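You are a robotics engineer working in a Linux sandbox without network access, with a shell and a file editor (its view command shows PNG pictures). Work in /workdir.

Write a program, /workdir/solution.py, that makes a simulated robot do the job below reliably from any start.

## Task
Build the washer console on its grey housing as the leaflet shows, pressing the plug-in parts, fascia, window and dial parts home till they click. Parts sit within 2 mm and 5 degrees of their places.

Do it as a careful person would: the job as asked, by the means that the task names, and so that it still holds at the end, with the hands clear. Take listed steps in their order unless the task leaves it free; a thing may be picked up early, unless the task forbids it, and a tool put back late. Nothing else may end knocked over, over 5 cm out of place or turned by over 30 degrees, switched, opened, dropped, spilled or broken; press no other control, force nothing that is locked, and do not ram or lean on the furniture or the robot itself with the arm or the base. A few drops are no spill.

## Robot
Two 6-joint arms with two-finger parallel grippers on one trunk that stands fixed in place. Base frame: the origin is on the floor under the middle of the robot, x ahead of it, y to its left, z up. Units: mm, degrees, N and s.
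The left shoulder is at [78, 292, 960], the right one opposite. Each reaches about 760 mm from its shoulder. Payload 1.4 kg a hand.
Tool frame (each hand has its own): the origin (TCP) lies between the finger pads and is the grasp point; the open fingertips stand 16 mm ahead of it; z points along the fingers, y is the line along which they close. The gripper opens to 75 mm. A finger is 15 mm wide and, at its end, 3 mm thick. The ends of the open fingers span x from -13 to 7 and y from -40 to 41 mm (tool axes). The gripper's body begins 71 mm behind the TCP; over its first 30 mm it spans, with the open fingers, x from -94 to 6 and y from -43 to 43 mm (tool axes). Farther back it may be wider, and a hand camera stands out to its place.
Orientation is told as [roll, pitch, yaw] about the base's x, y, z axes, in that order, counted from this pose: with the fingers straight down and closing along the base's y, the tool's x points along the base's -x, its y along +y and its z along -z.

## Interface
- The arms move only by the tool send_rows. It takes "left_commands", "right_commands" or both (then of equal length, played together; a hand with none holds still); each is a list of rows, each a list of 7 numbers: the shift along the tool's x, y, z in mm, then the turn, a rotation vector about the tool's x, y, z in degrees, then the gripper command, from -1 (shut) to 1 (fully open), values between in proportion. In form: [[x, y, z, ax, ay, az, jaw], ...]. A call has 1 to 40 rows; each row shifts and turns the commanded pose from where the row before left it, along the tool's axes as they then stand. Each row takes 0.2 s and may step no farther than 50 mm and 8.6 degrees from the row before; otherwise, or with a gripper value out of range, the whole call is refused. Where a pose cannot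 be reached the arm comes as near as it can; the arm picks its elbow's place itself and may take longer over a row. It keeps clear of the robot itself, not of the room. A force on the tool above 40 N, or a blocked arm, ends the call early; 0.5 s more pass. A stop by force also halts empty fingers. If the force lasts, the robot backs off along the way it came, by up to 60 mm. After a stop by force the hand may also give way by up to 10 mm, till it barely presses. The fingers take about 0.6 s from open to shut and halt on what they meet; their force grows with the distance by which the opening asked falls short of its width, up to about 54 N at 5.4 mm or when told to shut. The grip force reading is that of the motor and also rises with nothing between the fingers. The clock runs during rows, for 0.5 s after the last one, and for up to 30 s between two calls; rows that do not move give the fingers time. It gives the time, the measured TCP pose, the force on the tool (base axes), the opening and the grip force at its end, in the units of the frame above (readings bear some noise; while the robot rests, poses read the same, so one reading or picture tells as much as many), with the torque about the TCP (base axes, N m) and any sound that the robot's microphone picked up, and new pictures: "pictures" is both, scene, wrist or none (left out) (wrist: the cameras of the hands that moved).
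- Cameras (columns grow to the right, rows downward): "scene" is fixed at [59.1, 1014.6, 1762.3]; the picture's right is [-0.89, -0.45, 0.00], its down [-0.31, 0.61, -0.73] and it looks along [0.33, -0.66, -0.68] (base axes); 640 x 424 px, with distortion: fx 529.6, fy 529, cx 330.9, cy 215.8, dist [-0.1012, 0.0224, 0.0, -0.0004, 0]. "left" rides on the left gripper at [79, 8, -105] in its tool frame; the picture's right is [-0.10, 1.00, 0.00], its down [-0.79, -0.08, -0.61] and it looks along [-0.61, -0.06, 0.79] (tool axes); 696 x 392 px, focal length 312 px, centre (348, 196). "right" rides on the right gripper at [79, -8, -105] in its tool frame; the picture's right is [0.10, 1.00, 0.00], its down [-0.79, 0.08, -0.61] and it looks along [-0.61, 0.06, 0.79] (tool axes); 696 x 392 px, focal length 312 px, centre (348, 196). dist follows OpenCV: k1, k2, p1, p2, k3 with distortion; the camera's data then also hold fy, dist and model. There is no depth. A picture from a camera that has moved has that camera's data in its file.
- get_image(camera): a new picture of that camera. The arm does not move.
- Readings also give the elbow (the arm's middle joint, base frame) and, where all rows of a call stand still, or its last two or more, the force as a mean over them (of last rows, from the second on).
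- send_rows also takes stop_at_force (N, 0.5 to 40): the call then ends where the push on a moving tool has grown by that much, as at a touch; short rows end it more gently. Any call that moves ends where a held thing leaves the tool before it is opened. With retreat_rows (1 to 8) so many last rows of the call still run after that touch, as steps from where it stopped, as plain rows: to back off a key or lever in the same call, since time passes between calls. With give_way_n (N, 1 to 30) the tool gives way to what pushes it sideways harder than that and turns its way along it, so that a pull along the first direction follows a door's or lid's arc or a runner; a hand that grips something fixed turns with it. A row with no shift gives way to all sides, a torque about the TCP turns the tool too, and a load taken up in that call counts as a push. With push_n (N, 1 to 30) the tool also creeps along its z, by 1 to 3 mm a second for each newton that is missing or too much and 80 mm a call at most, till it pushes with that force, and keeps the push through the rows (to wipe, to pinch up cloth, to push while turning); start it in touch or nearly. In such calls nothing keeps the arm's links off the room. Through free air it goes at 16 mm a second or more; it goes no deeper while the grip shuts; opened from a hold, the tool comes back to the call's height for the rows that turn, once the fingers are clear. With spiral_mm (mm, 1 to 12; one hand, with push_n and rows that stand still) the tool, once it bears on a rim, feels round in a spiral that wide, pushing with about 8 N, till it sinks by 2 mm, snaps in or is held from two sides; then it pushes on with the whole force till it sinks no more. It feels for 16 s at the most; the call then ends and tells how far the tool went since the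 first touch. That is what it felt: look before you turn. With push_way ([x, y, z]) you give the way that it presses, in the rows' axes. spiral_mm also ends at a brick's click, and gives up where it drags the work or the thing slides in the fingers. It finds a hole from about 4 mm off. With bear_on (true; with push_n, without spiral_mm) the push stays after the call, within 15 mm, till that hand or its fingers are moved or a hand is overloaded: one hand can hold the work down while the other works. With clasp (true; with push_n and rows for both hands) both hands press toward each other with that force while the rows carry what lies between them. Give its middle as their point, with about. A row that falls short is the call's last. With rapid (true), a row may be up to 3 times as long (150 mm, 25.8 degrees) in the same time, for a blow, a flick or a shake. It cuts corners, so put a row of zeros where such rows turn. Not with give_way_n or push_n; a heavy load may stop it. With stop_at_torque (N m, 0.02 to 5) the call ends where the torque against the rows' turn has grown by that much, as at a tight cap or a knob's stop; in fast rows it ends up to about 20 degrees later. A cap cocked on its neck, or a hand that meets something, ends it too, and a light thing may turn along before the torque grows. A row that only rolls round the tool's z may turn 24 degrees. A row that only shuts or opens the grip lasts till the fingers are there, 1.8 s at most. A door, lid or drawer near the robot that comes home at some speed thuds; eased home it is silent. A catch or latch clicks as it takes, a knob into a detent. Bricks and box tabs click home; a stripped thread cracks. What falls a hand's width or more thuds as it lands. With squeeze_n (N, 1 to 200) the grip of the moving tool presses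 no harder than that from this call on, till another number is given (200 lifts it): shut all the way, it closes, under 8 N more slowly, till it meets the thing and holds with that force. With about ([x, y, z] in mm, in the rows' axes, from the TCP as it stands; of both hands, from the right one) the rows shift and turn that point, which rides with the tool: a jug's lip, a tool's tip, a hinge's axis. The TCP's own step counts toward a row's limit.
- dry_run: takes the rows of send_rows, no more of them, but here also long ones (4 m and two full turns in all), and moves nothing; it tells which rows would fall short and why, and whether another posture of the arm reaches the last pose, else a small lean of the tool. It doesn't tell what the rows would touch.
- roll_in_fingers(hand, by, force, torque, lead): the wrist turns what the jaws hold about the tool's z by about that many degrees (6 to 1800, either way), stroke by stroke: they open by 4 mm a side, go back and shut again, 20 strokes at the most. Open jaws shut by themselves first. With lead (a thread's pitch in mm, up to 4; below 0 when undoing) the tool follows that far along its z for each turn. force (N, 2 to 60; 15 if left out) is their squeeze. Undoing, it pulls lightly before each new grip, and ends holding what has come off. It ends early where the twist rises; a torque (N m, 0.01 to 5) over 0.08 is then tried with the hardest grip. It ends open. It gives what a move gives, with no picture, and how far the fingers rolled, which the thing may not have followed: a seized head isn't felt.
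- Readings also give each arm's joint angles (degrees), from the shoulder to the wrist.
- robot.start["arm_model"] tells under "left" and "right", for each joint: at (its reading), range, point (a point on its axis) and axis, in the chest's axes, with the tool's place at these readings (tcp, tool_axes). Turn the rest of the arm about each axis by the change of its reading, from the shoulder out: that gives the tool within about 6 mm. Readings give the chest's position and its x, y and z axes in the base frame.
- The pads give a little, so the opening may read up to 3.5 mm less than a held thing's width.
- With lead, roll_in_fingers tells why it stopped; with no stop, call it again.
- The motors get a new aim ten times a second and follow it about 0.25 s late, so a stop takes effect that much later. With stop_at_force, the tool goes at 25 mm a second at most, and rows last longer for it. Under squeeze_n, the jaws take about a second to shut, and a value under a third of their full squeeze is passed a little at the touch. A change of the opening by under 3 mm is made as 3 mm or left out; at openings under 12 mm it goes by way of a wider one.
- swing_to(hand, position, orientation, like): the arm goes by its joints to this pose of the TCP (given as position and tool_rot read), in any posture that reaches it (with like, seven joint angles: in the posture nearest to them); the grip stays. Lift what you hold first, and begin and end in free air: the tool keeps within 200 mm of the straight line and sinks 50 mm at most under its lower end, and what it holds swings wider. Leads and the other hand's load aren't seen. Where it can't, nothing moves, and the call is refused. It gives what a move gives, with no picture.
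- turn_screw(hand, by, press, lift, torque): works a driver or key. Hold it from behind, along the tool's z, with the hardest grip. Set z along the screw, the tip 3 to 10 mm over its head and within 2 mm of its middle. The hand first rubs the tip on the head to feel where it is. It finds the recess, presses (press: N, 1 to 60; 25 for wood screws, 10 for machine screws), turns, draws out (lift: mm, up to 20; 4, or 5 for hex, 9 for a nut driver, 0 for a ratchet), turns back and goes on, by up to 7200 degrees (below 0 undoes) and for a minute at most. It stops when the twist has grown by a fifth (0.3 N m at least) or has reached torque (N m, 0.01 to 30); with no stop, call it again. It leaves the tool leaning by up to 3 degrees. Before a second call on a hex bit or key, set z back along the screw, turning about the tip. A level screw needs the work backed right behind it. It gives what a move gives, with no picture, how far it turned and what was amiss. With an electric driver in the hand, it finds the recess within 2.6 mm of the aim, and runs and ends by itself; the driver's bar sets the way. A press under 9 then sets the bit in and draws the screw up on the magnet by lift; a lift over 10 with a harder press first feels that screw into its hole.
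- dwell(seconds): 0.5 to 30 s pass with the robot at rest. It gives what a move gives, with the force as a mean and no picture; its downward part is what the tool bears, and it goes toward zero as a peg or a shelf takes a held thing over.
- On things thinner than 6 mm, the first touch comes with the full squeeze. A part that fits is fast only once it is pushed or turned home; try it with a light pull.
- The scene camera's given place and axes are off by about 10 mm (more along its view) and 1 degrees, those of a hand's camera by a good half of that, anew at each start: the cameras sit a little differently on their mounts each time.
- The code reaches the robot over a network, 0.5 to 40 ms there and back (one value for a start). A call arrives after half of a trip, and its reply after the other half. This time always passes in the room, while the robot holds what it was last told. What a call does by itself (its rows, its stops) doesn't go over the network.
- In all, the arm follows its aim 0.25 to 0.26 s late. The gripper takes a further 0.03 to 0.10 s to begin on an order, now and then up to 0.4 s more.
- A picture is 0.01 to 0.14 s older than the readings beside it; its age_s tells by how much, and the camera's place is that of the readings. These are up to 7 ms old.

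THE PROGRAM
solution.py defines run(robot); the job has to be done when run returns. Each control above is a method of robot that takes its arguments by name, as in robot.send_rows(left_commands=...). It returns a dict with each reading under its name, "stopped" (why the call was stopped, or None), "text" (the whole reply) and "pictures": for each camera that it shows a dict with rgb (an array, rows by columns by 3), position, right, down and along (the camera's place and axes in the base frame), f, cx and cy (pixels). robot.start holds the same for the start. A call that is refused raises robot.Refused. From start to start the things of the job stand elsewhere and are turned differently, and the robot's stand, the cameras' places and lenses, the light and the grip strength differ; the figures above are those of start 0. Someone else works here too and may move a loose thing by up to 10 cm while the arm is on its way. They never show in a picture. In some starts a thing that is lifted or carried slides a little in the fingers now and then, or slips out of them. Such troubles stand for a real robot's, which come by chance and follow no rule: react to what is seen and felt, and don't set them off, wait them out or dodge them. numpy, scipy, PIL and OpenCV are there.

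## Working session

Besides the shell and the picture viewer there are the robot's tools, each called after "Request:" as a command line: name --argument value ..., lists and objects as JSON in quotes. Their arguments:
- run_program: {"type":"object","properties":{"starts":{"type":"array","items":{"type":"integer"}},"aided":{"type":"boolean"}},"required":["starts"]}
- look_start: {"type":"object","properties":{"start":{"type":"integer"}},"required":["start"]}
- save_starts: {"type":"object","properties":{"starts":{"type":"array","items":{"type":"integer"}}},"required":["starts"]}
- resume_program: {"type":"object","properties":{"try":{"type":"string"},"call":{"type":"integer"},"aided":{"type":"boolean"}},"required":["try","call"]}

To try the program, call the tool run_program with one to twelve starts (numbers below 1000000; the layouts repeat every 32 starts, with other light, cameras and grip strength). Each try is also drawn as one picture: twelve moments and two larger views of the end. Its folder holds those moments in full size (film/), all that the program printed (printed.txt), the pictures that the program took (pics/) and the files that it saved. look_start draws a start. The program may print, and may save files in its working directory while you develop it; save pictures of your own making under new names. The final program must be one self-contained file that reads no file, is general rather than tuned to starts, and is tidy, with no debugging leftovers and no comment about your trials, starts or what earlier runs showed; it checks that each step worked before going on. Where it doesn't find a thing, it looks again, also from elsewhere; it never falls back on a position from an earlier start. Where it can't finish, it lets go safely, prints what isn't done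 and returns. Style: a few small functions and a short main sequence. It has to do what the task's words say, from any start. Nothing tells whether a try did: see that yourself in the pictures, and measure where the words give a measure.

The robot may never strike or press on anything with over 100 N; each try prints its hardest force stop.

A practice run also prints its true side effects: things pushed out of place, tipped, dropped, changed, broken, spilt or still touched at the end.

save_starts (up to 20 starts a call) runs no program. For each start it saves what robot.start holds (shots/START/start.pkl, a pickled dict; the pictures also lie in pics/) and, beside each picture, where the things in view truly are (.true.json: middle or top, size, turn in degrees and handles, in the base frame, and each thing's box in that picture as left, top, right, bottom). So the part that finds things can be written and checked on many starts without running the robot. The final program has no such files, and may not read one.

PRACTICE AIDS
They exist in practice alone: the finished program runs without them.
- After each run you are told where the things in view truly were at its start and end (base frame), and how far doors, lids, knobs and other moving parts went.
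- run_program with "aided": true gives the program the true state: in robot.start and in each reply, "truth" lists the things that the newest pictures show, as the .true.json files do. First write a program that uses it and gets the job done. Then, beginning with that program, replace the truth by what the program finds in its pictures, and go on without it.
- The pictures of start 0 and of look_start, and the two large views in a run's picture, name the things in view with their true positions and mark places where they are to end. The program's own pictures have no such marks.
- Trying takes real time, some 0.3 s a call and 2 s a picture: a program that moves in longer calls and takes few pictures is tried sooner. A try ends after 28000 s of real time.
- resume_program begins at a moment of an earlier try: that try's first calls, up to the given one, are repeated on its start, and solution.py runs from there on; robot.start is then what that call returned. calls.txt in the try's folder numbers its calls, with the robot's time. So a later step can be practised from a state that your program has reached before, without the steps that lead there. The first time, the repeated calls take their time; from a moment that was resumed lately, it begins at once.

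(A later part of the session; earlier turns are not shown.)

```bash
cd /workdir; cat src/f_plan.py
```

```text
# ---------------------------------------------------------------- room to move, and plans

ROBOT = Body([box(0, 0, 320, 860, 700, 812), box(0, 0, 130, 400, 700, 1300),
              disc(60, 300, 110, 700, 1000), disc(60, -300, 110, 700, 1000)], np.eye(4))
CORNER, CELLS = np.array([-200, -1000]), np.array([1300, 2000])


def widened(cells, by):
    return cv2.dilate(cells, cv2.getStructuringElement(cv2.MORPH_ELLIPSE, (2 * by + 1, 2 * by + 1)))


def cell_of(points):
    return tuple(np.moveaxis(np.clip((points[..., :2] - CORNER + 0.5).astype(int), 0, CELLS - 1), -1, 0))


def heights(body):
    """The cells under a body, and its height over each."""
    if not np.array_equal(getattr(body, "measured_at", None), body.pose):
        x, y = cell_of(body.corners())
        cells = slice(max(x.min() - 1, 0), x.max() + 2), slice(max(y.min() - 1, 0), y.max() + 2)
        grid = np.stack(np.meshgrid(*[np.arange(n)[s] for n, s in zip(CELLS, cells)], indexing="ij"), -1) + CORNER
        eye = np.r_[grid.mean((0, 1)), 9e4]
        rays = unit(np.c_[grid.reshape(-1, 2), np.full(grid.size // 2, TABLE)] - eye)
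        body.measured_at = body.pose.copy()
        body.heights = cells, (eye[2] + cast([body], eye, rays)[0] * rays[:, 2]).reshape(grid.shape[:2])
    return body.heights


class Relief:
    """How high the things stand over each square millimetre of the table."""

    def __init__(self, bodies):
        self.top = np.full(CELLS, TABLE, np.float32)
        for cells, height in map(heights, [ROBOT, *bodies]):
            self.top[cells] = np.maximum(self.top[cells], height)
        self.widened = functools.cache(functools.partial(widened, self.top))

    def room(self, poses, points, by):
        """For each pose, how far its points stay above all that stands within `by` of them."""
        out = [np.zeros(0)]
        for some in np.split(poses, range(500, len(poses), 500)):
            at = points.astype(np.float32) @ some[:, :3, :3].transpose(0, 2, 1).astype(np.float32) + some[:, None, :3, 3]
            out.append((at[..., 2] - self.widened(by)[cell_of(at)]).min(1))
        return np.concatenate(out)


def leeway(arm, poses):
    """How many degrees the joints keep from their ends, the elbow from being straight and the wrist from the robot's body."""
    poses = inv(arm.stand()) @ poses
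    q, wrist = joints(arm.sign, poses) - arm.flaws[:6], poses[..., :3, 3] - poses[..., :3, :3] @ WRIST_TO_TCP
    off_body = np.maximum(wrist[..., 0] - 234 + 0.5 * lean(poses), np.abs(wrist[..., 1]) - 490) / 3
    spare = np.minimum(q - np.maximum(LOW, [-999, -999, 20, -999, -999, -999]), HIGH - q).min(-1)
    return np.nan_to_num(np.minimum(spare, off_body), nan=-99)


def lean(poses):
    return np.degrees(np.arccos(np.clip(-poses[..., 2, 2], -1, 1)))


def awkwardness(arm, relief, poses, openings):
    """A cost for working at each tool pose: inf where the arm can't reach it or the hand would touch something."""
    cost = np.full(len(poses), np.inf)
    fair = np.flatnonzero((lean(poses) < 63) & (np.abs(poses[:, 2, 1]) < 0.45))
    spare = np.minimum(leeway(arm, poses[fair]), leeway(arm, raised(poses[fair], 50)))
    for opening in np.unique(openings):
        chosen = (spare > 3) & (openings[fair] == opening)
        some, (close, sparse) = fair[chosen], hand_points(opening)
        tips, rest = relief.room(poses[some], close, 1), relief.room(poses[some], sparse, 9)
        cramped = 0.3 * (relief.room(poses[some], close, 3) < 0.5) + 0.3 * np.exp(-tips / 1.5) + np.exp(-rest.clip(0) / 6)
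        blind = 0.5 * (relief.room(poses[some], np.linspace(arm.mount[:3, 3], 0, 12)[:-3], 3) < 0)
        cost[some] = np.where((tips > 0.4) & (rest > 3.5), cramped + blind + 0.5 * np.exp(-spare[chosen] / 8), np.inf)
    for pose, weight in arm.setbacks:
        apart = (poses - pose)[:, :3] / [0.4, 0.4, 0.4, 25]
        cost += weight * np.exp(-np.sum(apart ** 2, axis=(1, 2)))
    return cost


def has_room(world, arm, place):
    """Whether the arm can bring the part that it holds to `place`."""
    tool, relief = (place @ inv(arm.in_hand))[None], Relief([thing for thing in world.things if thing is not arm.held])
    close, sparse = hand_points(round(arm.width))
    return leeway(arm, tool)[0] > -1 and relief.room(tool, close, 0)[0] > -2.5 and relief.room(tool, sparse, 3)[0] > -1


def standing(part):
    """A part's pose when it is moved straight down to the table."""
    return raised(part.pose, TABLE - part.corners()[:, 2].min())


@functools.cache
def grasps(kind):
    """The ways to hold a kind of part: the tool's poses in the part's frame, the widths, and a cost for each."""
    found, part = [], Body(kind.solids, np.eye(4))
    for (x, y, z, width, way, depth), spin in itertools.product(kind.grips, (90, -90)[:1 + (kind.turns == 1)]):
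        points = np.vstack(hand_points(width + 2))
        for tilt in range(-180, 180, 5):
            pose = shift(x, y, z) @ turn(2, way + spin) @ turn(1, -tilt) @ DOWN @ shift(-1, 0, depth - 16)
            if part.distance(apply(pose, points)).min() > 0.5:
                found.append((pose, width, 0.3 / depth + 0.002 * width))
    return [np.array(column) for column in zip(*found)]


Move = collections.namedtuple("Move", "arm grasp width pick put final")


def ways_to_hold(arms, relief, kind, pose, slack):
    """For each arm and grasp: its cost with the part at `pose`, and the part's pose in its best turn about z."""
    holds, widths, _ = grasps(kind)
    upright = abs(pose[2, 2]) > 0.98
    count = kind.turns if upright else min(kind.turns, 2)
    turned = np.array([pose @ turn(2, 360 * i / count) for i in range(count)])
    tools, openings = (turned[:, None] @ holds).reshape(-1, 4, 4), np.tile(np.minimum(widths + slack, 75), count)
    cost = np.hstack([(awkwardness(arm, relief, tools, openings) + (lean(tools) / 90) ** 2).reshape(count, -1) for arm in arms])
    return cost.min(0), turned[cost.argmin(0)]


def free_spots(world, relief, radius):
    """Bare places on the table, spread over the reach of both arms."""
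    room = ndimage.distance_transform_edt(((relief.top <= TABLE) & world.bare)[::4, ::4]) * 4
    spots = []
    for x, y in itertools.product((260, 380, 500), (-450, -300, -150, 0, 150, 300, 450)):
        near = np.array([(x + dx, y + dy) for dx in range(-60, 61, 12) for dy in range(-72, 73, 12)])
        free = room[tuple(i // 4 for i in cell_of(near))]
        if free.max() > radius + 14:
            spots.append(near[np.argmax(np.minimum(free, radius + 45) - 0.1 * length(near - (x, y)))])
    return spots


def rough_move(world, part, relief):
    """A move that only brings a part to a better spot, held across its middle in any way that the hand can."""
    body = apply(part.pose, part.solids[0].corners)
    middle = np.r_[body.mean(0)[:2], max(body[:, 2].mean(), body[:, 2].max() - 16)]
    tries = np.array(list(itertools.product(range(0, 360, 15), (-15, 0, 15), range(-30, 61, 5), (0, 3, 6))))
    tools = np.array([shift(*middle) @ turn(2, heading(part.pose[:3, 0]) + yaw) @ turn(0, roll) @ turn(1, -leaning)
                      @ DOWN @ shift(-1, 0, depth - 16) for yaw, roll, leaning, depth in tries])
    widths = np.ptp(tools[:, :3, 1] @ body.T, axis=1).round()
    skew = (widths - widths.min()) / 15 + np.abs(tries[:, 1]) / 20 - tries[:, 3] / 12 + np.where(widths < 69, 0, np.inf)
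    cost = np.array([awkwardness(arm, relief, tools, np.minimum(widths + 9, 75)) + skew for arm in world.arms])
    spots = free_spots(world, relief, part.kind.radius)
    for side, number in zip(*np.unravel_index(np.argsort(cost, axis=None)[:40], cost.shape)):
        arm, grasp, opening = world.arms[side], inv(part.pose) @ tools[number], min(widths[number] + 9, 75)
        if np.isfinite(cost[side, number]) and part.distance(apply(tools[number], hand_points(opening)[0])).min() > 0.5:
            level = shift(*-middle[:2]) @ standing(part)
            puts = np.array([shift(*spot) @ turn(2, yaw) @ level for spot in spots for yaw in range(0, 360, 30)])
            worth = awkwardness(arm, relief, puts @ grasp, np.full(len(puts), opening))
            worth += np.abs(length(puts[:, :2, 3] - [60, 300 * arm.sign]) - 380) / 150
            if np.isfinite(worth.min(initial=np.inf)):
                return Move(arm, grasp, widths[number], part.pose, puts[worth.argmin()], False)
    raise Trouble(f"no way to take the {part.name}")


def next_move(world, part, goal):
    """The first move on the best way to `goal`: straight there, or to a bare spot where the part is taken anew."""
    kind, arms = part.kind, world.arms
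    relief = Relief([thing for thing in world.things if thing is not part])
    holds, widths, grasp_cost = grasps(kind)
    first, picks = ways_to_hold(arms, relief, kind, part.pose, 9)
    to_go, puts = ways_to_hold(arms, relief, kind, raised(goal, kind.loose), 4)
    to_go, final = 2 * to_go + np.tile(grasp_cost, 2), np.ones(len(first), bool)
    if (first + to_go).min() > 1.5:
        stops = [shift(*spot, TABLE) @ turn(2, yaw) @ rest for spot in free_spots(world, relief, kind.radius)
                 for rest in kind.rests
                 for yaw in range(0, 360 // kind.turns if abs(rest[2, 2]) > 0.98 else 360, 30)]
        cost, poses = (np.array(a) for a in zip(*[ways_to_hold(arms, relief, kind, stop, 9) for stop in stops]))
        detour = np.array([length(stop[:3, 3] - part.middle()) + length((stop - goal)[:3, 3]) for stop in stops]) / 3000
        for _ in range(4):
            through = cost + ((cost + to_go).min(1) + 1 + detour)[:, None] + np.tile(grasp_cost, 2)
            better = np.flatnonzero(through.min(0) < to_go)
            to_go[better], final[better] = through.min(0)[better], False
            puts[better] = poses[through.argmin(0)[better], better]
    best = np.argmin(first + to_go)
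    if not np.isfinite(first[best] + to_go[best]):
        return rough_move(world, part, relief)
    side, number = divmod(best, len(holds))
    return Move(arms[side], holds[number], widths[number], picks[best], puts[best], final[best])


def hand_pose(position, yaw=0, leaning=0):
    return shift(*position) @ turn(2, yaw) @ turn(1, -leaning) @ DOWN


def ready_pose(arm, way, out=330, z=900):
    """The hand over the table, `out` from the arm's foot along the heading `way`."""
    return shift(60, 300 * arm.sign) @ turn(2, way) @ hand_pose((out, 0, z))


def route(arm, relief, stations):
    """Poses through the stations, by the joints' shortest way, lifted over what stands there. None if it can't be."""
    stand = arm.stand()
    angles = joints(arm.sign, inv(stand) @ np.array(stations))
    if np.isnan(angles).any():
        return None
    path = stand @ np.array([links(arm.sign, q)[-1] for a, b in itertools.pairwise(angles)
                             for q in np.linspace(a, b, int(np.abs(b - a).max() / 2.5) + 2)])
    close, sparse = hand_points(round(arm.width))
    points = np.vstack([close[::5], sparse] + ([apply(arm.in_hand, skin(arm.held.solids, 15))] if arm.held else []))
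    lift = ndimage.maximum_filter1d((20 - relief.room(path, points, 18)).clip(0, 170), 5)
    for _ in range(6):
        lifted = path + lift[:, None, None] * (shift(z=1) - np.eye(4))
        lift *= np.where(leeway(arm, lifted) > -4, 1, 0.7)
    if np.min(relief.room(lifted[2:-2], points, 6), initial=99) < 4 or leeway(arm, lifted[2:]).min(initial=0) < -6:
        return None
    return [*lifted[:-1:3], lifted[-1], stations[-1]]


def clear_route(world, arm, pose):
    """Poses that take the hand to `pose` over the things and clear of the other arm."""
    other, here = world.other(arm), arm.tool()
    relief = Relief([thing for thing in world.things if thing is not arm.held])
    ways = [-arm.sign * joints(arm.sign, end)[0] for end in (arm.told, pose)]
    least = min(15, arm.gap(here, other) - 3)
    for by_way_of in ([], [ready_pose(arm, np.mean(ways), 380)], [ready_pose(arm, way, 380) for way in ways],
                      [ready_pose(arm, way, 260, 940) for way in ways]):
        path = route(arm, relief, [here, *by_way_of, pose])
        if path and min(arm.gap(step, other) for step in path) > least and arm.can_follow(path):
            return path
    raise Trouble(f"no clear way for the {arm.side} arm")


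def travel(world, arm, pose):
    """Takes the hand to a pose. The other arm goes out of the way first, unless it holds something."""
    if not world.other(arm).held:
        with contextlib.suppress(Trouble):
            park(world, world.other(arm))
    if length((arm.tool() - pose)[:3, 3]) > 80:
        arm.drift = np.eye(4)
    arm.move(clear_route(world, arm, pose))


def park(world, arm):
    pose = ready_pose(arm, 50 * arm.sign, 280, 920)
    if length((arm.tool() - pose)[:3, 3]) > 30:
        arm.drift = np.eye(4)
        arm.move(clear_route(world, arm, pose))


def viewpoints(world, arm, point, ups, outs=(120, 150, 190, 240, 300, 380)):
    """Poses of the hand, clear of the things, in which its camera shows a point; and the camera's places."""
    eyes = point + np.array([(out * np.cos(a), out * np.sin(a), up) for a in np.radians(range(0, 360, 15)) for out in outs for up in ups])
    stances = [hand_pose((0, 0, 0), yaw, leaning) @ shift(*-arm.mount[:3, 3]) for yaw in range(-36, 37, 12) for leaning in range(-20, 51, 10)]
    poses = (np.array([shift(*eye) @ turn(2, heading(point - eye)) for eye in eyes])[:, None] @ stances).reshape(-1, 4, 4)
    eyes = np.repeat(eyes, len(stances), axis=0)
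    x, y, z = np.einsum("nji,nj->in", (poses @ arm.mount)[:, :3, :3], point - eyes)
    across, down = np.abs(x / z), y / z
    fair = np.flatnonzero((across < 0.8) & (down > -0.42) & (down < np.clip(across - 0.35, -0.15, 0.3)) & (leeway(arm, poses) > 6))
    relief = Relief([thing for thing in world.things if thing is not world.other(arm).held])
    fair = fair[relief.room(poses[fair], np.vstack(hand_points(8))[::3], 20) > 25]
    fair = fair[np.argsort(across[fair])]
    return poses[fair], eyes[fair]


def watch_poses(world, arm, holder, place):
    """Poses from which `arm` sees well, from the side, how the other arm's load meets its place. The best come first."""
    part, work = holder.held, place @ inv(holder.in_hand)
    marks = apply(raised(place, part.kind.entry), part.kind.foot)
    bodies = [thing for thing in world.things if thing is not part]
    bodies += [Body(finger_solids(holder.width) + PALM, raised(work, part.kind.entry)), Body(part.solids, raised(place, part.kind.entry))]
    poses, eyes = viewpoints(world, arm, marks.mean(0), (115, 150, 200))
    sights, own = marks.mean(0) - eyes, unit(marks.mean(0) - (work @ holder.mount)[:3, 3])
    worth = length(np.cross(unit(sights), own)) * length(unit(sights)[:, :2]) ** 0.5 / length(sights)
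    found = {}
    for number in np.argsort(-worth, kind="stable"):
        if len(found) > 2 and worth[number] < max(seen for seen, _ in found.values()):
            break
        eye, to = tuple(eyes[number]), marks - eyes[number]
        if eye not in found and min(arm.gap(poses[number], holder, raised(work, up)) for up in (0, 50)) > 25:
            shown = cast(bodies, eyes[number], unit(to))[0] > length(to) - 2 * part.kind.foot_size
            found[eye] = worth[number] * (shown.mean() + 0.1), poses[number]
    return [pose for _, pose in sorted(found.values(), key=lambda pair: -pair[0])]
```

```bash
cd /workdir; cat src/g_see.py src/h_calib.py src/i_find.py
```

```text
# ---------------------------------------------------------------- keeping track of the things

HAND_DOUBT = np.array([1.5, 1.5, 1.5, 0.3, 0.3, 0.3])
GRIP_DOUBT = np.array([1.2, 0.4, 0.8, 1, 3, 1])


class World:
    """The arms, the things, and where the table has been seen bare."""

    def __init__(self, robot):
        self.arms = [Arm(robot, side) for side in ("left", "right")]
        self.things, self.table, self.bare = [], np.zeros(CELLS, bool), np.zeros(CELLS, bool)

    def other(self, arm):
        return self.arms[arm is self.arms[0]]

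    def named(self, name):
        return [thing for thing in self.things if thing.name == name]

    def group(self, thing):
        """A thing and all that is built onto it."""
        return [thing] + [each for part in self.things if part.host is thing for each in self.group(part)]

    def freedom(self, thing):
        """How a thing may differ from what is known of it."""
        for arm in self.arms:
            if arm.held is thing:
                return Free([thing], GRIP_DOUBT, arm.tool())
        seated = np.r_[0.3, 0.3, 0.4, np.full(3, 10 / thing.kind.radius)]
        return Free(self.group(thing), seated if thing.host else lying_doubt(thing), shift(*thing.middle()))


def lying_doubt(thing):
    swing = 60 / thing.kind.radius
    return np.array([2, 2, 2, 3, 3, swing] if thing.name == "board" else [2, 2, 0.1, swing / 10, swing / 10, swing])


def in_sight(view, thing, far=600):
    points = apply(thing.pose, thing.kind.skin)
    return np.any(view.shows(view.project(points), -10) & (length(points - view.pose[:3, 3]) < far))


def outlines_in(view, things, hands=()):
    seen = [thing for thing in things if in_sight(view, thing)]
    bodies = seen + list(hands)
    outlines = [Outline(view, body, [other for other in bodies if other is not body] + [ROBOT]) for body in bodies]
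    return [outline for outline in outlines if len(outline.local) > 3]


def observe(world, arms):
    """Takes a picture with each arm, and fits the hands and the things in sight. Gives the outlines."""
    views, hands = [arm.look() for arm in arms], [Body(finger_solids(arm.width), arm.tool()) for arm in arms]
    things = [thing for thing in world.things if not thing.kind.rough]
    frees = [Free([view, hand] + [arm.held] * bool(arm.held), HAND_DOUBT, hand.pose)
             for arm, view, hand in zip(arms, views, hands)]
    frees += [world.freedom(thing) for thing in things if any(in_sight(view, thing) for view in views)]
    for reaches in ((8, 6), (5, 4), (3, 2, 2)):
        outlines = [outline for view, own in zip(views, hands)
                    for outline in outlines_in(view, things, [hand for hand in hands if hand is not own])]
        fit(outlines, frees, reaches)
    for arm, hand in zip(arms, hands):
        arm.drift = hand.pose @ inv(arm.tool_at(arm.q, arm.play))
        if arm.held:
            arm.in_hand = inv(hand.pose) @ arm.held.pose
    return outlines


def support(outlines, thing):
    """How well the pictures bear out that the thing is where it is thought to be, from 0 to 1."""
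    own = [outline for outline in outlines if outline.body is thing]
    return sum(outline.support() * len(outline.local) for outline in own) / (4 + sum(len(o.local) for o in own))


def refit(views, thing, doubt, frame, others):
    """Fits one thing to the edges in some views. Gives its support."""
    near = [body for body in others if not isinstance(body, Thing) or length(body.middle() - thing.middle()) < body.kind.radius + 80]
    free = Free([thing], doubt, frame)
    for reaches in ((5, 4, 3), (3, 2, 2)):
        outlines = [Outline(view, thing, near) for view in views]
        fit(outlines, [free], reaches)
    return support(outlines, thing)


def best_guess(world, arms, thing, guesses, doubt, frame):
    """Fits a thing to the arms' last views from each guess, and keeps the best, favouring the first. Gives its support."""
    others = [other for other in world.things if other is not thing] + [arm.hand() for arm in arms[1:] and arms]
    fits = []
    for thing.pose in guesses:
        fits.append((refit([arm.view for arm in arms], thing, doubt, frame, others) - 0.05 * bool(fits), thing.pose))
    found, thing.pose = max(fits, key=lambda pair: pair[0])
    return found


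# ---------------------------------------------------------------- calibration

FLAW_DOUBT = np.array([0.3, 0.35, 0.3, 2.3, 1.1, 1.6, 0.5, 0.8, 0.8, 0.8, 0.35])


def find_mount(arm, views):
    """Finds the camera's place on the hand from where the fingers show in its views."""
    tool, nominal = shift(z=3000) @ DOWN, usual_mount(arm.sign)
    fingers = [Body(finger_solids(view.width), tool) for view in views]
    for view in views:
        view.pose = tool @ nominal
    free, best = Free(views, np.array([6, 6, 6, 0.4, 0.4, 0.4]), tool @ shift(*nominal[:3, 3])), (0, None)
    for back in range(-15, 16, 5):
        free.nudge(np.r_[back * nominal[:3, 2], 0, 0, 0] - free.value)
        pixels, share = best_shift([Outline(views[0], fingers[0], riders=False)], 40, 2)
        best = max(best, (share, tuple(free.value[:3] - nominal[:3, :2] @ pixels * (95 - back) / views[0].focal[0])))
    free.nudge(np.r_[best[1], 0, 0, 0] - free.value)
    for reaches in ((10, 8, 6), (4, 3, 2, 2)):
        fit([Outline(view, body, riders=False) for view, body in zip(views, fingers)], [free], reaches)
    arm.mount = inv(tool) @ views[0].pose
    for view in views:
        arm.place(view)


class Flaws:
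    """Lets the flaws of an arm's joints change in a fit, and its views with them."""

    def __init__(self, arm, views):
        self.arm, self.views = arm, [view for view in views if view.arm is arm]
        self.sigma, self.value = FLAW_DOUBT, arm.flaws.copy()

    def tools(self, step):
        kept = self.arm.flaws.copy()
        self.arm.flaws += step
        poses = [self.arm.tool_at(view.q, view.play) for view in self.views]
        self.arm.flaws = kept
        return poses

    def nudge(self, step):
        for view, before, after in zip(self.views, self.tools(0), self.tools(step)):
            view.pose = after @ inv(before) @ view.pose
        self.value = self.value + step
        self.arm.flaws += step

    def motions(self):
        now, *nudged = (self.tools(step) for step in np.eye(12, 11, -1) * 0.01)
        return {view: np.array([untwist(tools[i] @ inv(now[i])) for tools in nudged]).T * 100
                for i, view in enumerate(self.views)}


def blobs(view):
    """The things that stand alone on the table: their pixels, and their hues and sizes."""
    odd = (unlike(cv2.GaussianBlur(view.hues, (0, 0), 1), BLUE_TOP) > 0.3).astype(np.uint8)
    _, labels, boxes, middles = cv2.connectedComponentsWithStats(cv2.morphologyEx(odd, cv2.MORPH_OPEN, np.ones((3, 3))))
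    far = length(view.on_level(middles, TABLE) - view.pose[:3, 3])
    size = np.sqrt(boxes[:, 4]) * far / view.focal[0]
    alone = np.flatnonzero(view.shows(boxes[:, :2], 1) & view.shows(boxes[:, :2] + boxes[:, 2:4], 0) & (size > 11) & (far < 650))
    return middles[alone], np.array([[*view.hues[labels == i].mean(0)[:2], np.log(size[i])] for i in alone]).reshape(-1, 3)


def align(arms, views):
    """Finds the joints' flaws roughly, so that like blobs of different views come to lie at the same places."""
    pixels, looks = zip(*map(blobs, views))
    source, looks = np.repeat(np.arange(len(views)), [len(some) for some in pixels]), np.vstack(looks)
    a, b = np.nonzero(source[:, None] < source)
    alike = np.exp(-0.5 * length((looks[a] - looks[b]) / ([0.1, 0.06, 0.2] + np.abs(looks[a]) * [0.2, 0.2, 0])) ** 2)
    frees = [Flaws(arm, views) for arm in arms]
    for spread in np.geomspace(60, 4, 16):
        points = np.vstack([view.on_level(some, TABLE + 10) for view, some in zip(views, pixels)])
        slope = np.vstack([view.rays(some) / view.rays(some)[:, 2:] for view, some in zip(views, pixels)])
        J = np.zeros((len(points), 3, 22))
        for free, columns in zip(frees, (slice(0, 11), slice(11, 22))):
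            for view, M in free.motions().items():
                own = source == views.index(view)
                J[own, :, columns] = M[:3] + np.cross(np.radians(M[3:].T), points[own, None]).transpose(0, 2, 1)
        J -= slope[:, :, None] * J[:, 2:]
        miss, rate = points[a] - points[b], J[a] - J[b]
        weight = alike * np.exp(-0.5 * (length(miss) / spread) ** 2) / (3 * spread ** 2)
        prior = np.tile(FLAW_DOUBT, 2) ** -2.0
        H = np.einsum("n,nij,nik->jk", weight, rate, rate) + np.diag(prior)
        g = np.einsum("n,nij,ni->j", weight, rate, miss) + prior * np.concatenate([free.value for free in frees])
        for free, step in zip(frees, np.split(np.linalg.solve(H, -g), 2)):
            free.nudge(step)


# ---------------------------------------------------------------- finding things

FOUND = 0.24  # the least score of a thing that is truly there


class Scan:
    """A view made ready for searching: how far each pixel sees, and how odd it looks for what is known to be there."""

    def __init__(self, view, known):
        self.view, self.eye, self.known = view, view.pose[:3, 3], []
        pixels = np.stack(np.meshgrid(*map(np.arange, view.size)), -1)
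        self.rays = view.rays(pixels.reshape(-1, 2)).reshape(*pixels.shape[:2], 3).astype(np.float32)
        self.depth = cast([], self.eye, self.rays.reshape(-1, 3))[0].reshape(self.rays.shape[:2]).astype(np.float32)
        self.odd = unlike(view.hues, BLUE_TOP).astype(np.float32)
        hidden = cast([*view.carried(), ROBOT], self.eye, self.rays[2::4, 2::4].reshape(-1, 3))[2] >= 0
        self.depth[widened(cv2.resize(hidden.reshape(self.depth[2::4, 2::4].shape).astype(np.uint8), view.size), 8) > 0] = 0
        for thing in known:
            self.add(thing)

    def add(self, thing):
        """Takes a thing as known. Nothing is looked for on things that aren't modelled closely."""
        self.known.append(thing)
        at = self.view.project(thing.corners())
        low, high = (np.clip(end, 0, self.view.size).astype(int) for end in (at.min(0) - 8, at.max(0) + 10))
        part = slice(low[1], high[1]), slice(low[0], high[0])
        rays, depth, odd = self.rays[part], self.depth[part], self.odd[part]
        if odd.size and in_sight(self.view, thing, 2000):
            far, colour, which = (a.reshape(*odd.shape, -1) for a in cast([thing], self.eye, rays.reshape(-1, 3)))
            on = ((which[..., 0] == 0) & (far[..., 0] < depth)).astype(np.uint8)
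            if thing.kind.rough:
                depth[widened(on, 7) > 0] = 0
            else:
                depth[on > 0] = far[on > 0, 0]
                odd[on > 0] = ndimage.minimum_filter(unlike(self.view.hues[part], colour, thing.kind.vague), 3)[on > 0] * 0.8
                odd[widened(on, 2) > on] *= 0.4

    def gain(self, points, colour=None, vague=1):
        """How odd the points look, less how unlike a colour; and which of them the view shows."""
        at, to = self.view.project(points), points - self.eye
        shown = self.view.shows(at, 0) & (to @ self.view.pose[:3, 2] > 30) & (length(to) < sample(self.depth, at) + 4)
        return (sample(self.odd, at) - (0 if colour is None else unlike(sample(self.view.hues, at), colour, vague))) * shown, shown

    def worth(self, point):
        """How much the view counts for a place."""
        to = point - self.eye
        return np.abs(to[..., 2]) / length(to) * np.minimum(300 / length(to), 1) ** 2

    def match(self, thing, shifts):
        """For each shift of a thing: the gain over its outline, in square mm, and the area shown."""
        at, far = self.view.project(thing.corners()), length(thing.middle() - self.eye)
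        stride = max(np.sqrt(np.prod(np.ptp(at, axis=0)) / 300), 0.8)
        grid = np.mgrid[tuple(slice(low, high, stride) for low, high in zip(at.min(0), at.max(0)))].reshape(2, -1).T
        rays = self.view.rays(grid)
        depth, colour, which = cast([thing] + (self.known if thing.solids[0].clear else []), self.eye, rays)
        if not (which == 0).any():
            return np.zeros((2, len(shifts)))
        area = (stride * far / self.view.focal[0]) ** 2 * (rays @ self.view.pose[:3, 2]) ** 3
        on = which == 0
        return np.array(self.gain(self.eye + rays[on] * depth[on, None] + shifts[:, None], colour[on], thing.kind.vague)) @ area[on]


def fused(scans, points, *colour):
    """The mean gain at the points over all scans that show them, and how well they are shown."""
    total, weight = np.zeros((2,) + points.shape[:-1], np.float32)
    for scan in scans:
        gain, shown = scan.gain(points, *colour)
        total += gain * scan.worth(points)
        weight += shown * scan.worth(points)
    return total / (weight + 0.05), weight


def candidates(scans, kind, points, usable, count, by_colour):
    """Where on a grid of 2 mm the pictures show the colour and the size of a kind: places and headings."""
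    total, (long, wide) = np.zeros(usable.shape, np.float32), np.ptp(Body(kind.solids, np.eye(4)).corners()[:, :2], axis=0)
    colour = kind.colour * (1 if kind.large else SIDE_LIGHT ** 0.5) if by_colour else None
    total[usable] = fused(scans, points[usable], colour, kind.vague)[0]
    total = total if kind.large else total.clip(0)
    span = np.arange(-int(kind.radius / 2) - 5, int(kind.radius / 2) + 6) * 2
    offsets, yaws, fits = np.dstack(np.meshgrid(span, span, indexing="ij")), np.arange(0, 180, 3 if kind.large else 20 if long > wide + 15 else 180), []
    for yaw in yaws:
        outside = (np.abs(offsets @ turn(2, yaw)[:2, :2]) - np.array([long, wide]) / 2).max(-1)
        inside, around = outside < 0, np.abs(outside - 5) < 5
        weight = 0.7 if kind.large else 0.3 if by_colour else inside.sum() / around.sum()
        fits.append(cv2.filter2D(total, -1, inside - weight * around, borderType=cv2.BORDER_CONSTANT))
    best = np.max(fits, axis=0)
    peaks = np.argwhere((best == ndimage.maximum_filter(best, 9)) & (best > 0.15 * best.max()) & (best > 1))
    peaks = sorted(map(tuple, peaks), key=lambda peak: -best[peak])[:2 if kind.large else count]
    return [(peak, yaws[np.argmax([fitted[peak] for fitted in fits])]) for peak in peaks]


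def merit(scans, thing, shifts):
    """For each shift of a thing, its mean gain and its mean area in the scans."""
    weight = np.array([scan.worth(thing.middle()) for scan in scans])
    return np.tensordot(weight / weight.sum(), [scan.match(thing, shifts) for scan in scans], 1)


def explained(scans, thing):
    """How well a thing's outline and colours explain what is odd in the scans, from 0 to 1."""
    gain, area = merit(scans, thing, np.zeros((1, 3)))[:, 0]
    return max(gain / (area + 20), 0) ** 0.5


def refined(scans, thing, known, doubt=None):
    """Fits a thing to the edges in the scans. Gives its score, from 0 to 1."""
    edges = refit([scan.view for scan in scans], thing, lying_doubt(thing) if doubt is None else doubt, shift(*thing.middle()), known)
    return explained(scans, thing) * (0.5 if thing.kind.rough else edges)


def best_pose(scans, name, place, heading_seen, known):
    """The best fit of a kind of thing near a place: its score and the thing."""
    kind, tried = KINDS[name], []
    around = place + UP * min(kind.height, 12) + np.array([(x, y, 0) for x in (-0.6, 0, 0.6) for y in (-0.6, 0, 0.6)]) * kind.radius
    seen = [scan.gain(around[None], kind.colour)[1].mean() * scan.worth(place) for scan in scans]
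    scans = [scans[i] for i in np.argsort(seen)[::-1][:4] if seen[i] > 0.2 * max(seen)]
    shifts = np.array([(x, y, 0) for x in range(-3, 4) for y in range(-3, 4)]) * np.clip(kind.radius / 8, 1.7, 3)
    for rest in kind.rests if scans else ():
        yaws = np.arange(0, 360 / (kind.turns if abs(rest[2, 2]) > 0.98 else 1), 180 if kind.large else 10 if kind.radius > 25 else 20)
        things = [Thing(name, shift(*place) @ turn(2, heading_seen + yaw) @ rest) for yaw in yaws]
        gains = np.array([merit(scans, thing, shifts)[0] for thing in things])
        for number in np.argsort(-gains.max(1))[:3]:
            things[number].pose = shift(*shifts[gains[number].argmax()]) @ things[number].pose
            tried.append((gains[number].max(), 1 if rest is kind.rests[0] else 0.85, things[number]))
    fits = [(likely * refined(scans, thing, known), thing)
            for gain, likely, thing in tried if gain > max(0, 0.7 * max(each[0] for each in tried))]
    return max(fits, key=lambda pair: pair[0], default=(0, None))


def leaning(scans, thing, known):
    """The best fit of a small thing that may lean on another: its score and the thing."""
    relief, points = Relief(known), skin(thing.solids, 3)
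    points = points[Body(thing.solids, np.eye(4)).distance(points) < 0.5]
    shifts, tried = np.array([(x, y, 0) for x in range(-2, 3) for y in range(-2, 3)]) * 2, []
    for way, tilt in itertools.product(range(0, 360, 45), (15, 35)):
        pose = shift(*thing.middle()) @ turn(2, way) @ turn(1, tilt) @ turn(2, -way) @ shift(*-thing.middle()) @ thing.pose
        guess = Thing(thing.name, raised(pose, -relief.room(pose[None], points, 0)[0]))
        gains = merit(scans, guess, shifts)[0]
        guess.pose = shift(*shifts[gains.argmax()]) @ guess.pose
        tried.append((gains.max(), guess))
    fits = [(0.85 * refined(scans, guess, known, np.array([2, 2, 2, 8, 8, 8])), guess)
            for _, guess in sorted(tried, key=lambda pair: -pair[0])[:4]]
    return max(fits, key=lambda pair: pair[0])


def fits_in(world, scans, names, area, by_colour, lifts=None):
    """Scores and things: where in an area some like-sized things may be, the likeliest first."""
    known = scans[0].known
    grid = np.dstack(np.meshgrid(*[np.arange(a, b, 2.0) for a, b in zip(*area)], indexing="ij"))
    large = KINDS[names[0]].large
    under = Relief([thing for thing in known if not (large or thing.kind.rough)])
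    floor = np.dstack([grid, ndimage.median_filter(under.top[cell_of(grid)], 5)])
    usable = world.table[cell_of(grid)] & (large or fused(scans, floor + 5 * UP)[0] > 0.2)
    fits = [best_pose(scans, name, floor[cell] + lift * UP, yaw, known)
            for name in sorted(set(names)) for lift in lifts or KINDS[name].lifts
            for cell, yaw in candidates(scans, KINDS[name], floor + (lift + KINDS[name].level) * UP, usable, names.count(name) + 3, by_colour)]
    return sorted(fits, key=lambda pair: -pair[0])


def search_once(world, scans, names, area, by_colour=True):
    """Adds to the world those of some like-sized things that it finds in an area. Gives the names left."""
    found, left = [], list(names)
    for score, thing in fits_in(world, scans, names, area, by_colour):
        if score > FOUND and thing.name in left and not any(overlap(thing, other) for other in found):
            found.append(thing)
            left.remove(thing.name)
    world.things += found
    for scan, thing in itertools.product(scans, found):
        scan.add(thing)
    return left


def search(world, scans, names, area):
    """Looks for the large things one by one, then for the small ones as long as any turn up. Gives the names left."""
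    large = sorted((name for name in names if KINDS[name].large), key=lambda name: -KINDS[name].bulk)
    missing = [name for name in large if search_once(world, scans, [name], area)]
    small, before = [name for name in names if name not in large], []
    while small and small != before:
        before, small = small, search_once(world, scans, small, area)
        if small == before:
            small = search_once(world, scans, small, area, by_colour=False)
    return missing + small


def overlap(a, b):
    return min(a.distance(b.middle()[None])[0], b.distance(a.middle()[None])[0]) < 2


def map_table(world, scans):
    """Notes where the table top is, and where it is bare."""
    grid = np.dstack([*np.meshgrid(*[np.arange(0, n, 4) + c for n, c in zip(CELLS, CORNER)], indexing="ij"), np.full(CELLS // 4, TABLE)])
    odd, weight = fused(scans, grid)
    bare = cv2.morphologyEx(((odd < 0.4) & (weight > 0.05)).astype(np.uint8), cv2.MORPH_OPEN, np.ones((5, 5)))
    _, labels, sizes, _ = cv2.connectedComponentsWithStats(bare)
    wide = np.argwhere(np.isin(labels, 1 + np.flatnonzero(sizes[1:, 4] > 0.1 * sizes[1:, 4].max())))
    table = cv2.fillConvexPoly(np.zeros_like(bare), cv2.boxPoints(cv2.minAreaRect(wide[:, ::-1].astype(np.int32))).astype(np.int32), 1)
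    world.table, world.bare = (np.kron(cells, np.ones((4, 4))) > 0 for cells in (cv2.erode(table, np.ones((5, 5))), bare & table))


def adjust(world, views):
    """Fits the joints' flaws and the things to all the views at once."""
    things = [thing for thing in world.things if not thing.kind.rough]
    for reaches in ((6, 5, 4), (4, 3, 3), (3, 2, 2)):
        frees = [Flaws(arm, views) for arm in world.arms] + [Free([thing], lying_doubt(thing) * [8, 8, 1, 1, 1, 8], shift(*thing.middle())) for thing in things]
        frees += [Free([view], np.array([0.4, 0.4, 0.4, 0.1, 0.1, 0.1]), view.pose) for view in views]
        fit([outline for view in views for outline in outlines_in(view, things)], frees, reaches)
        for view in views:
            view.arm.place(view)
```

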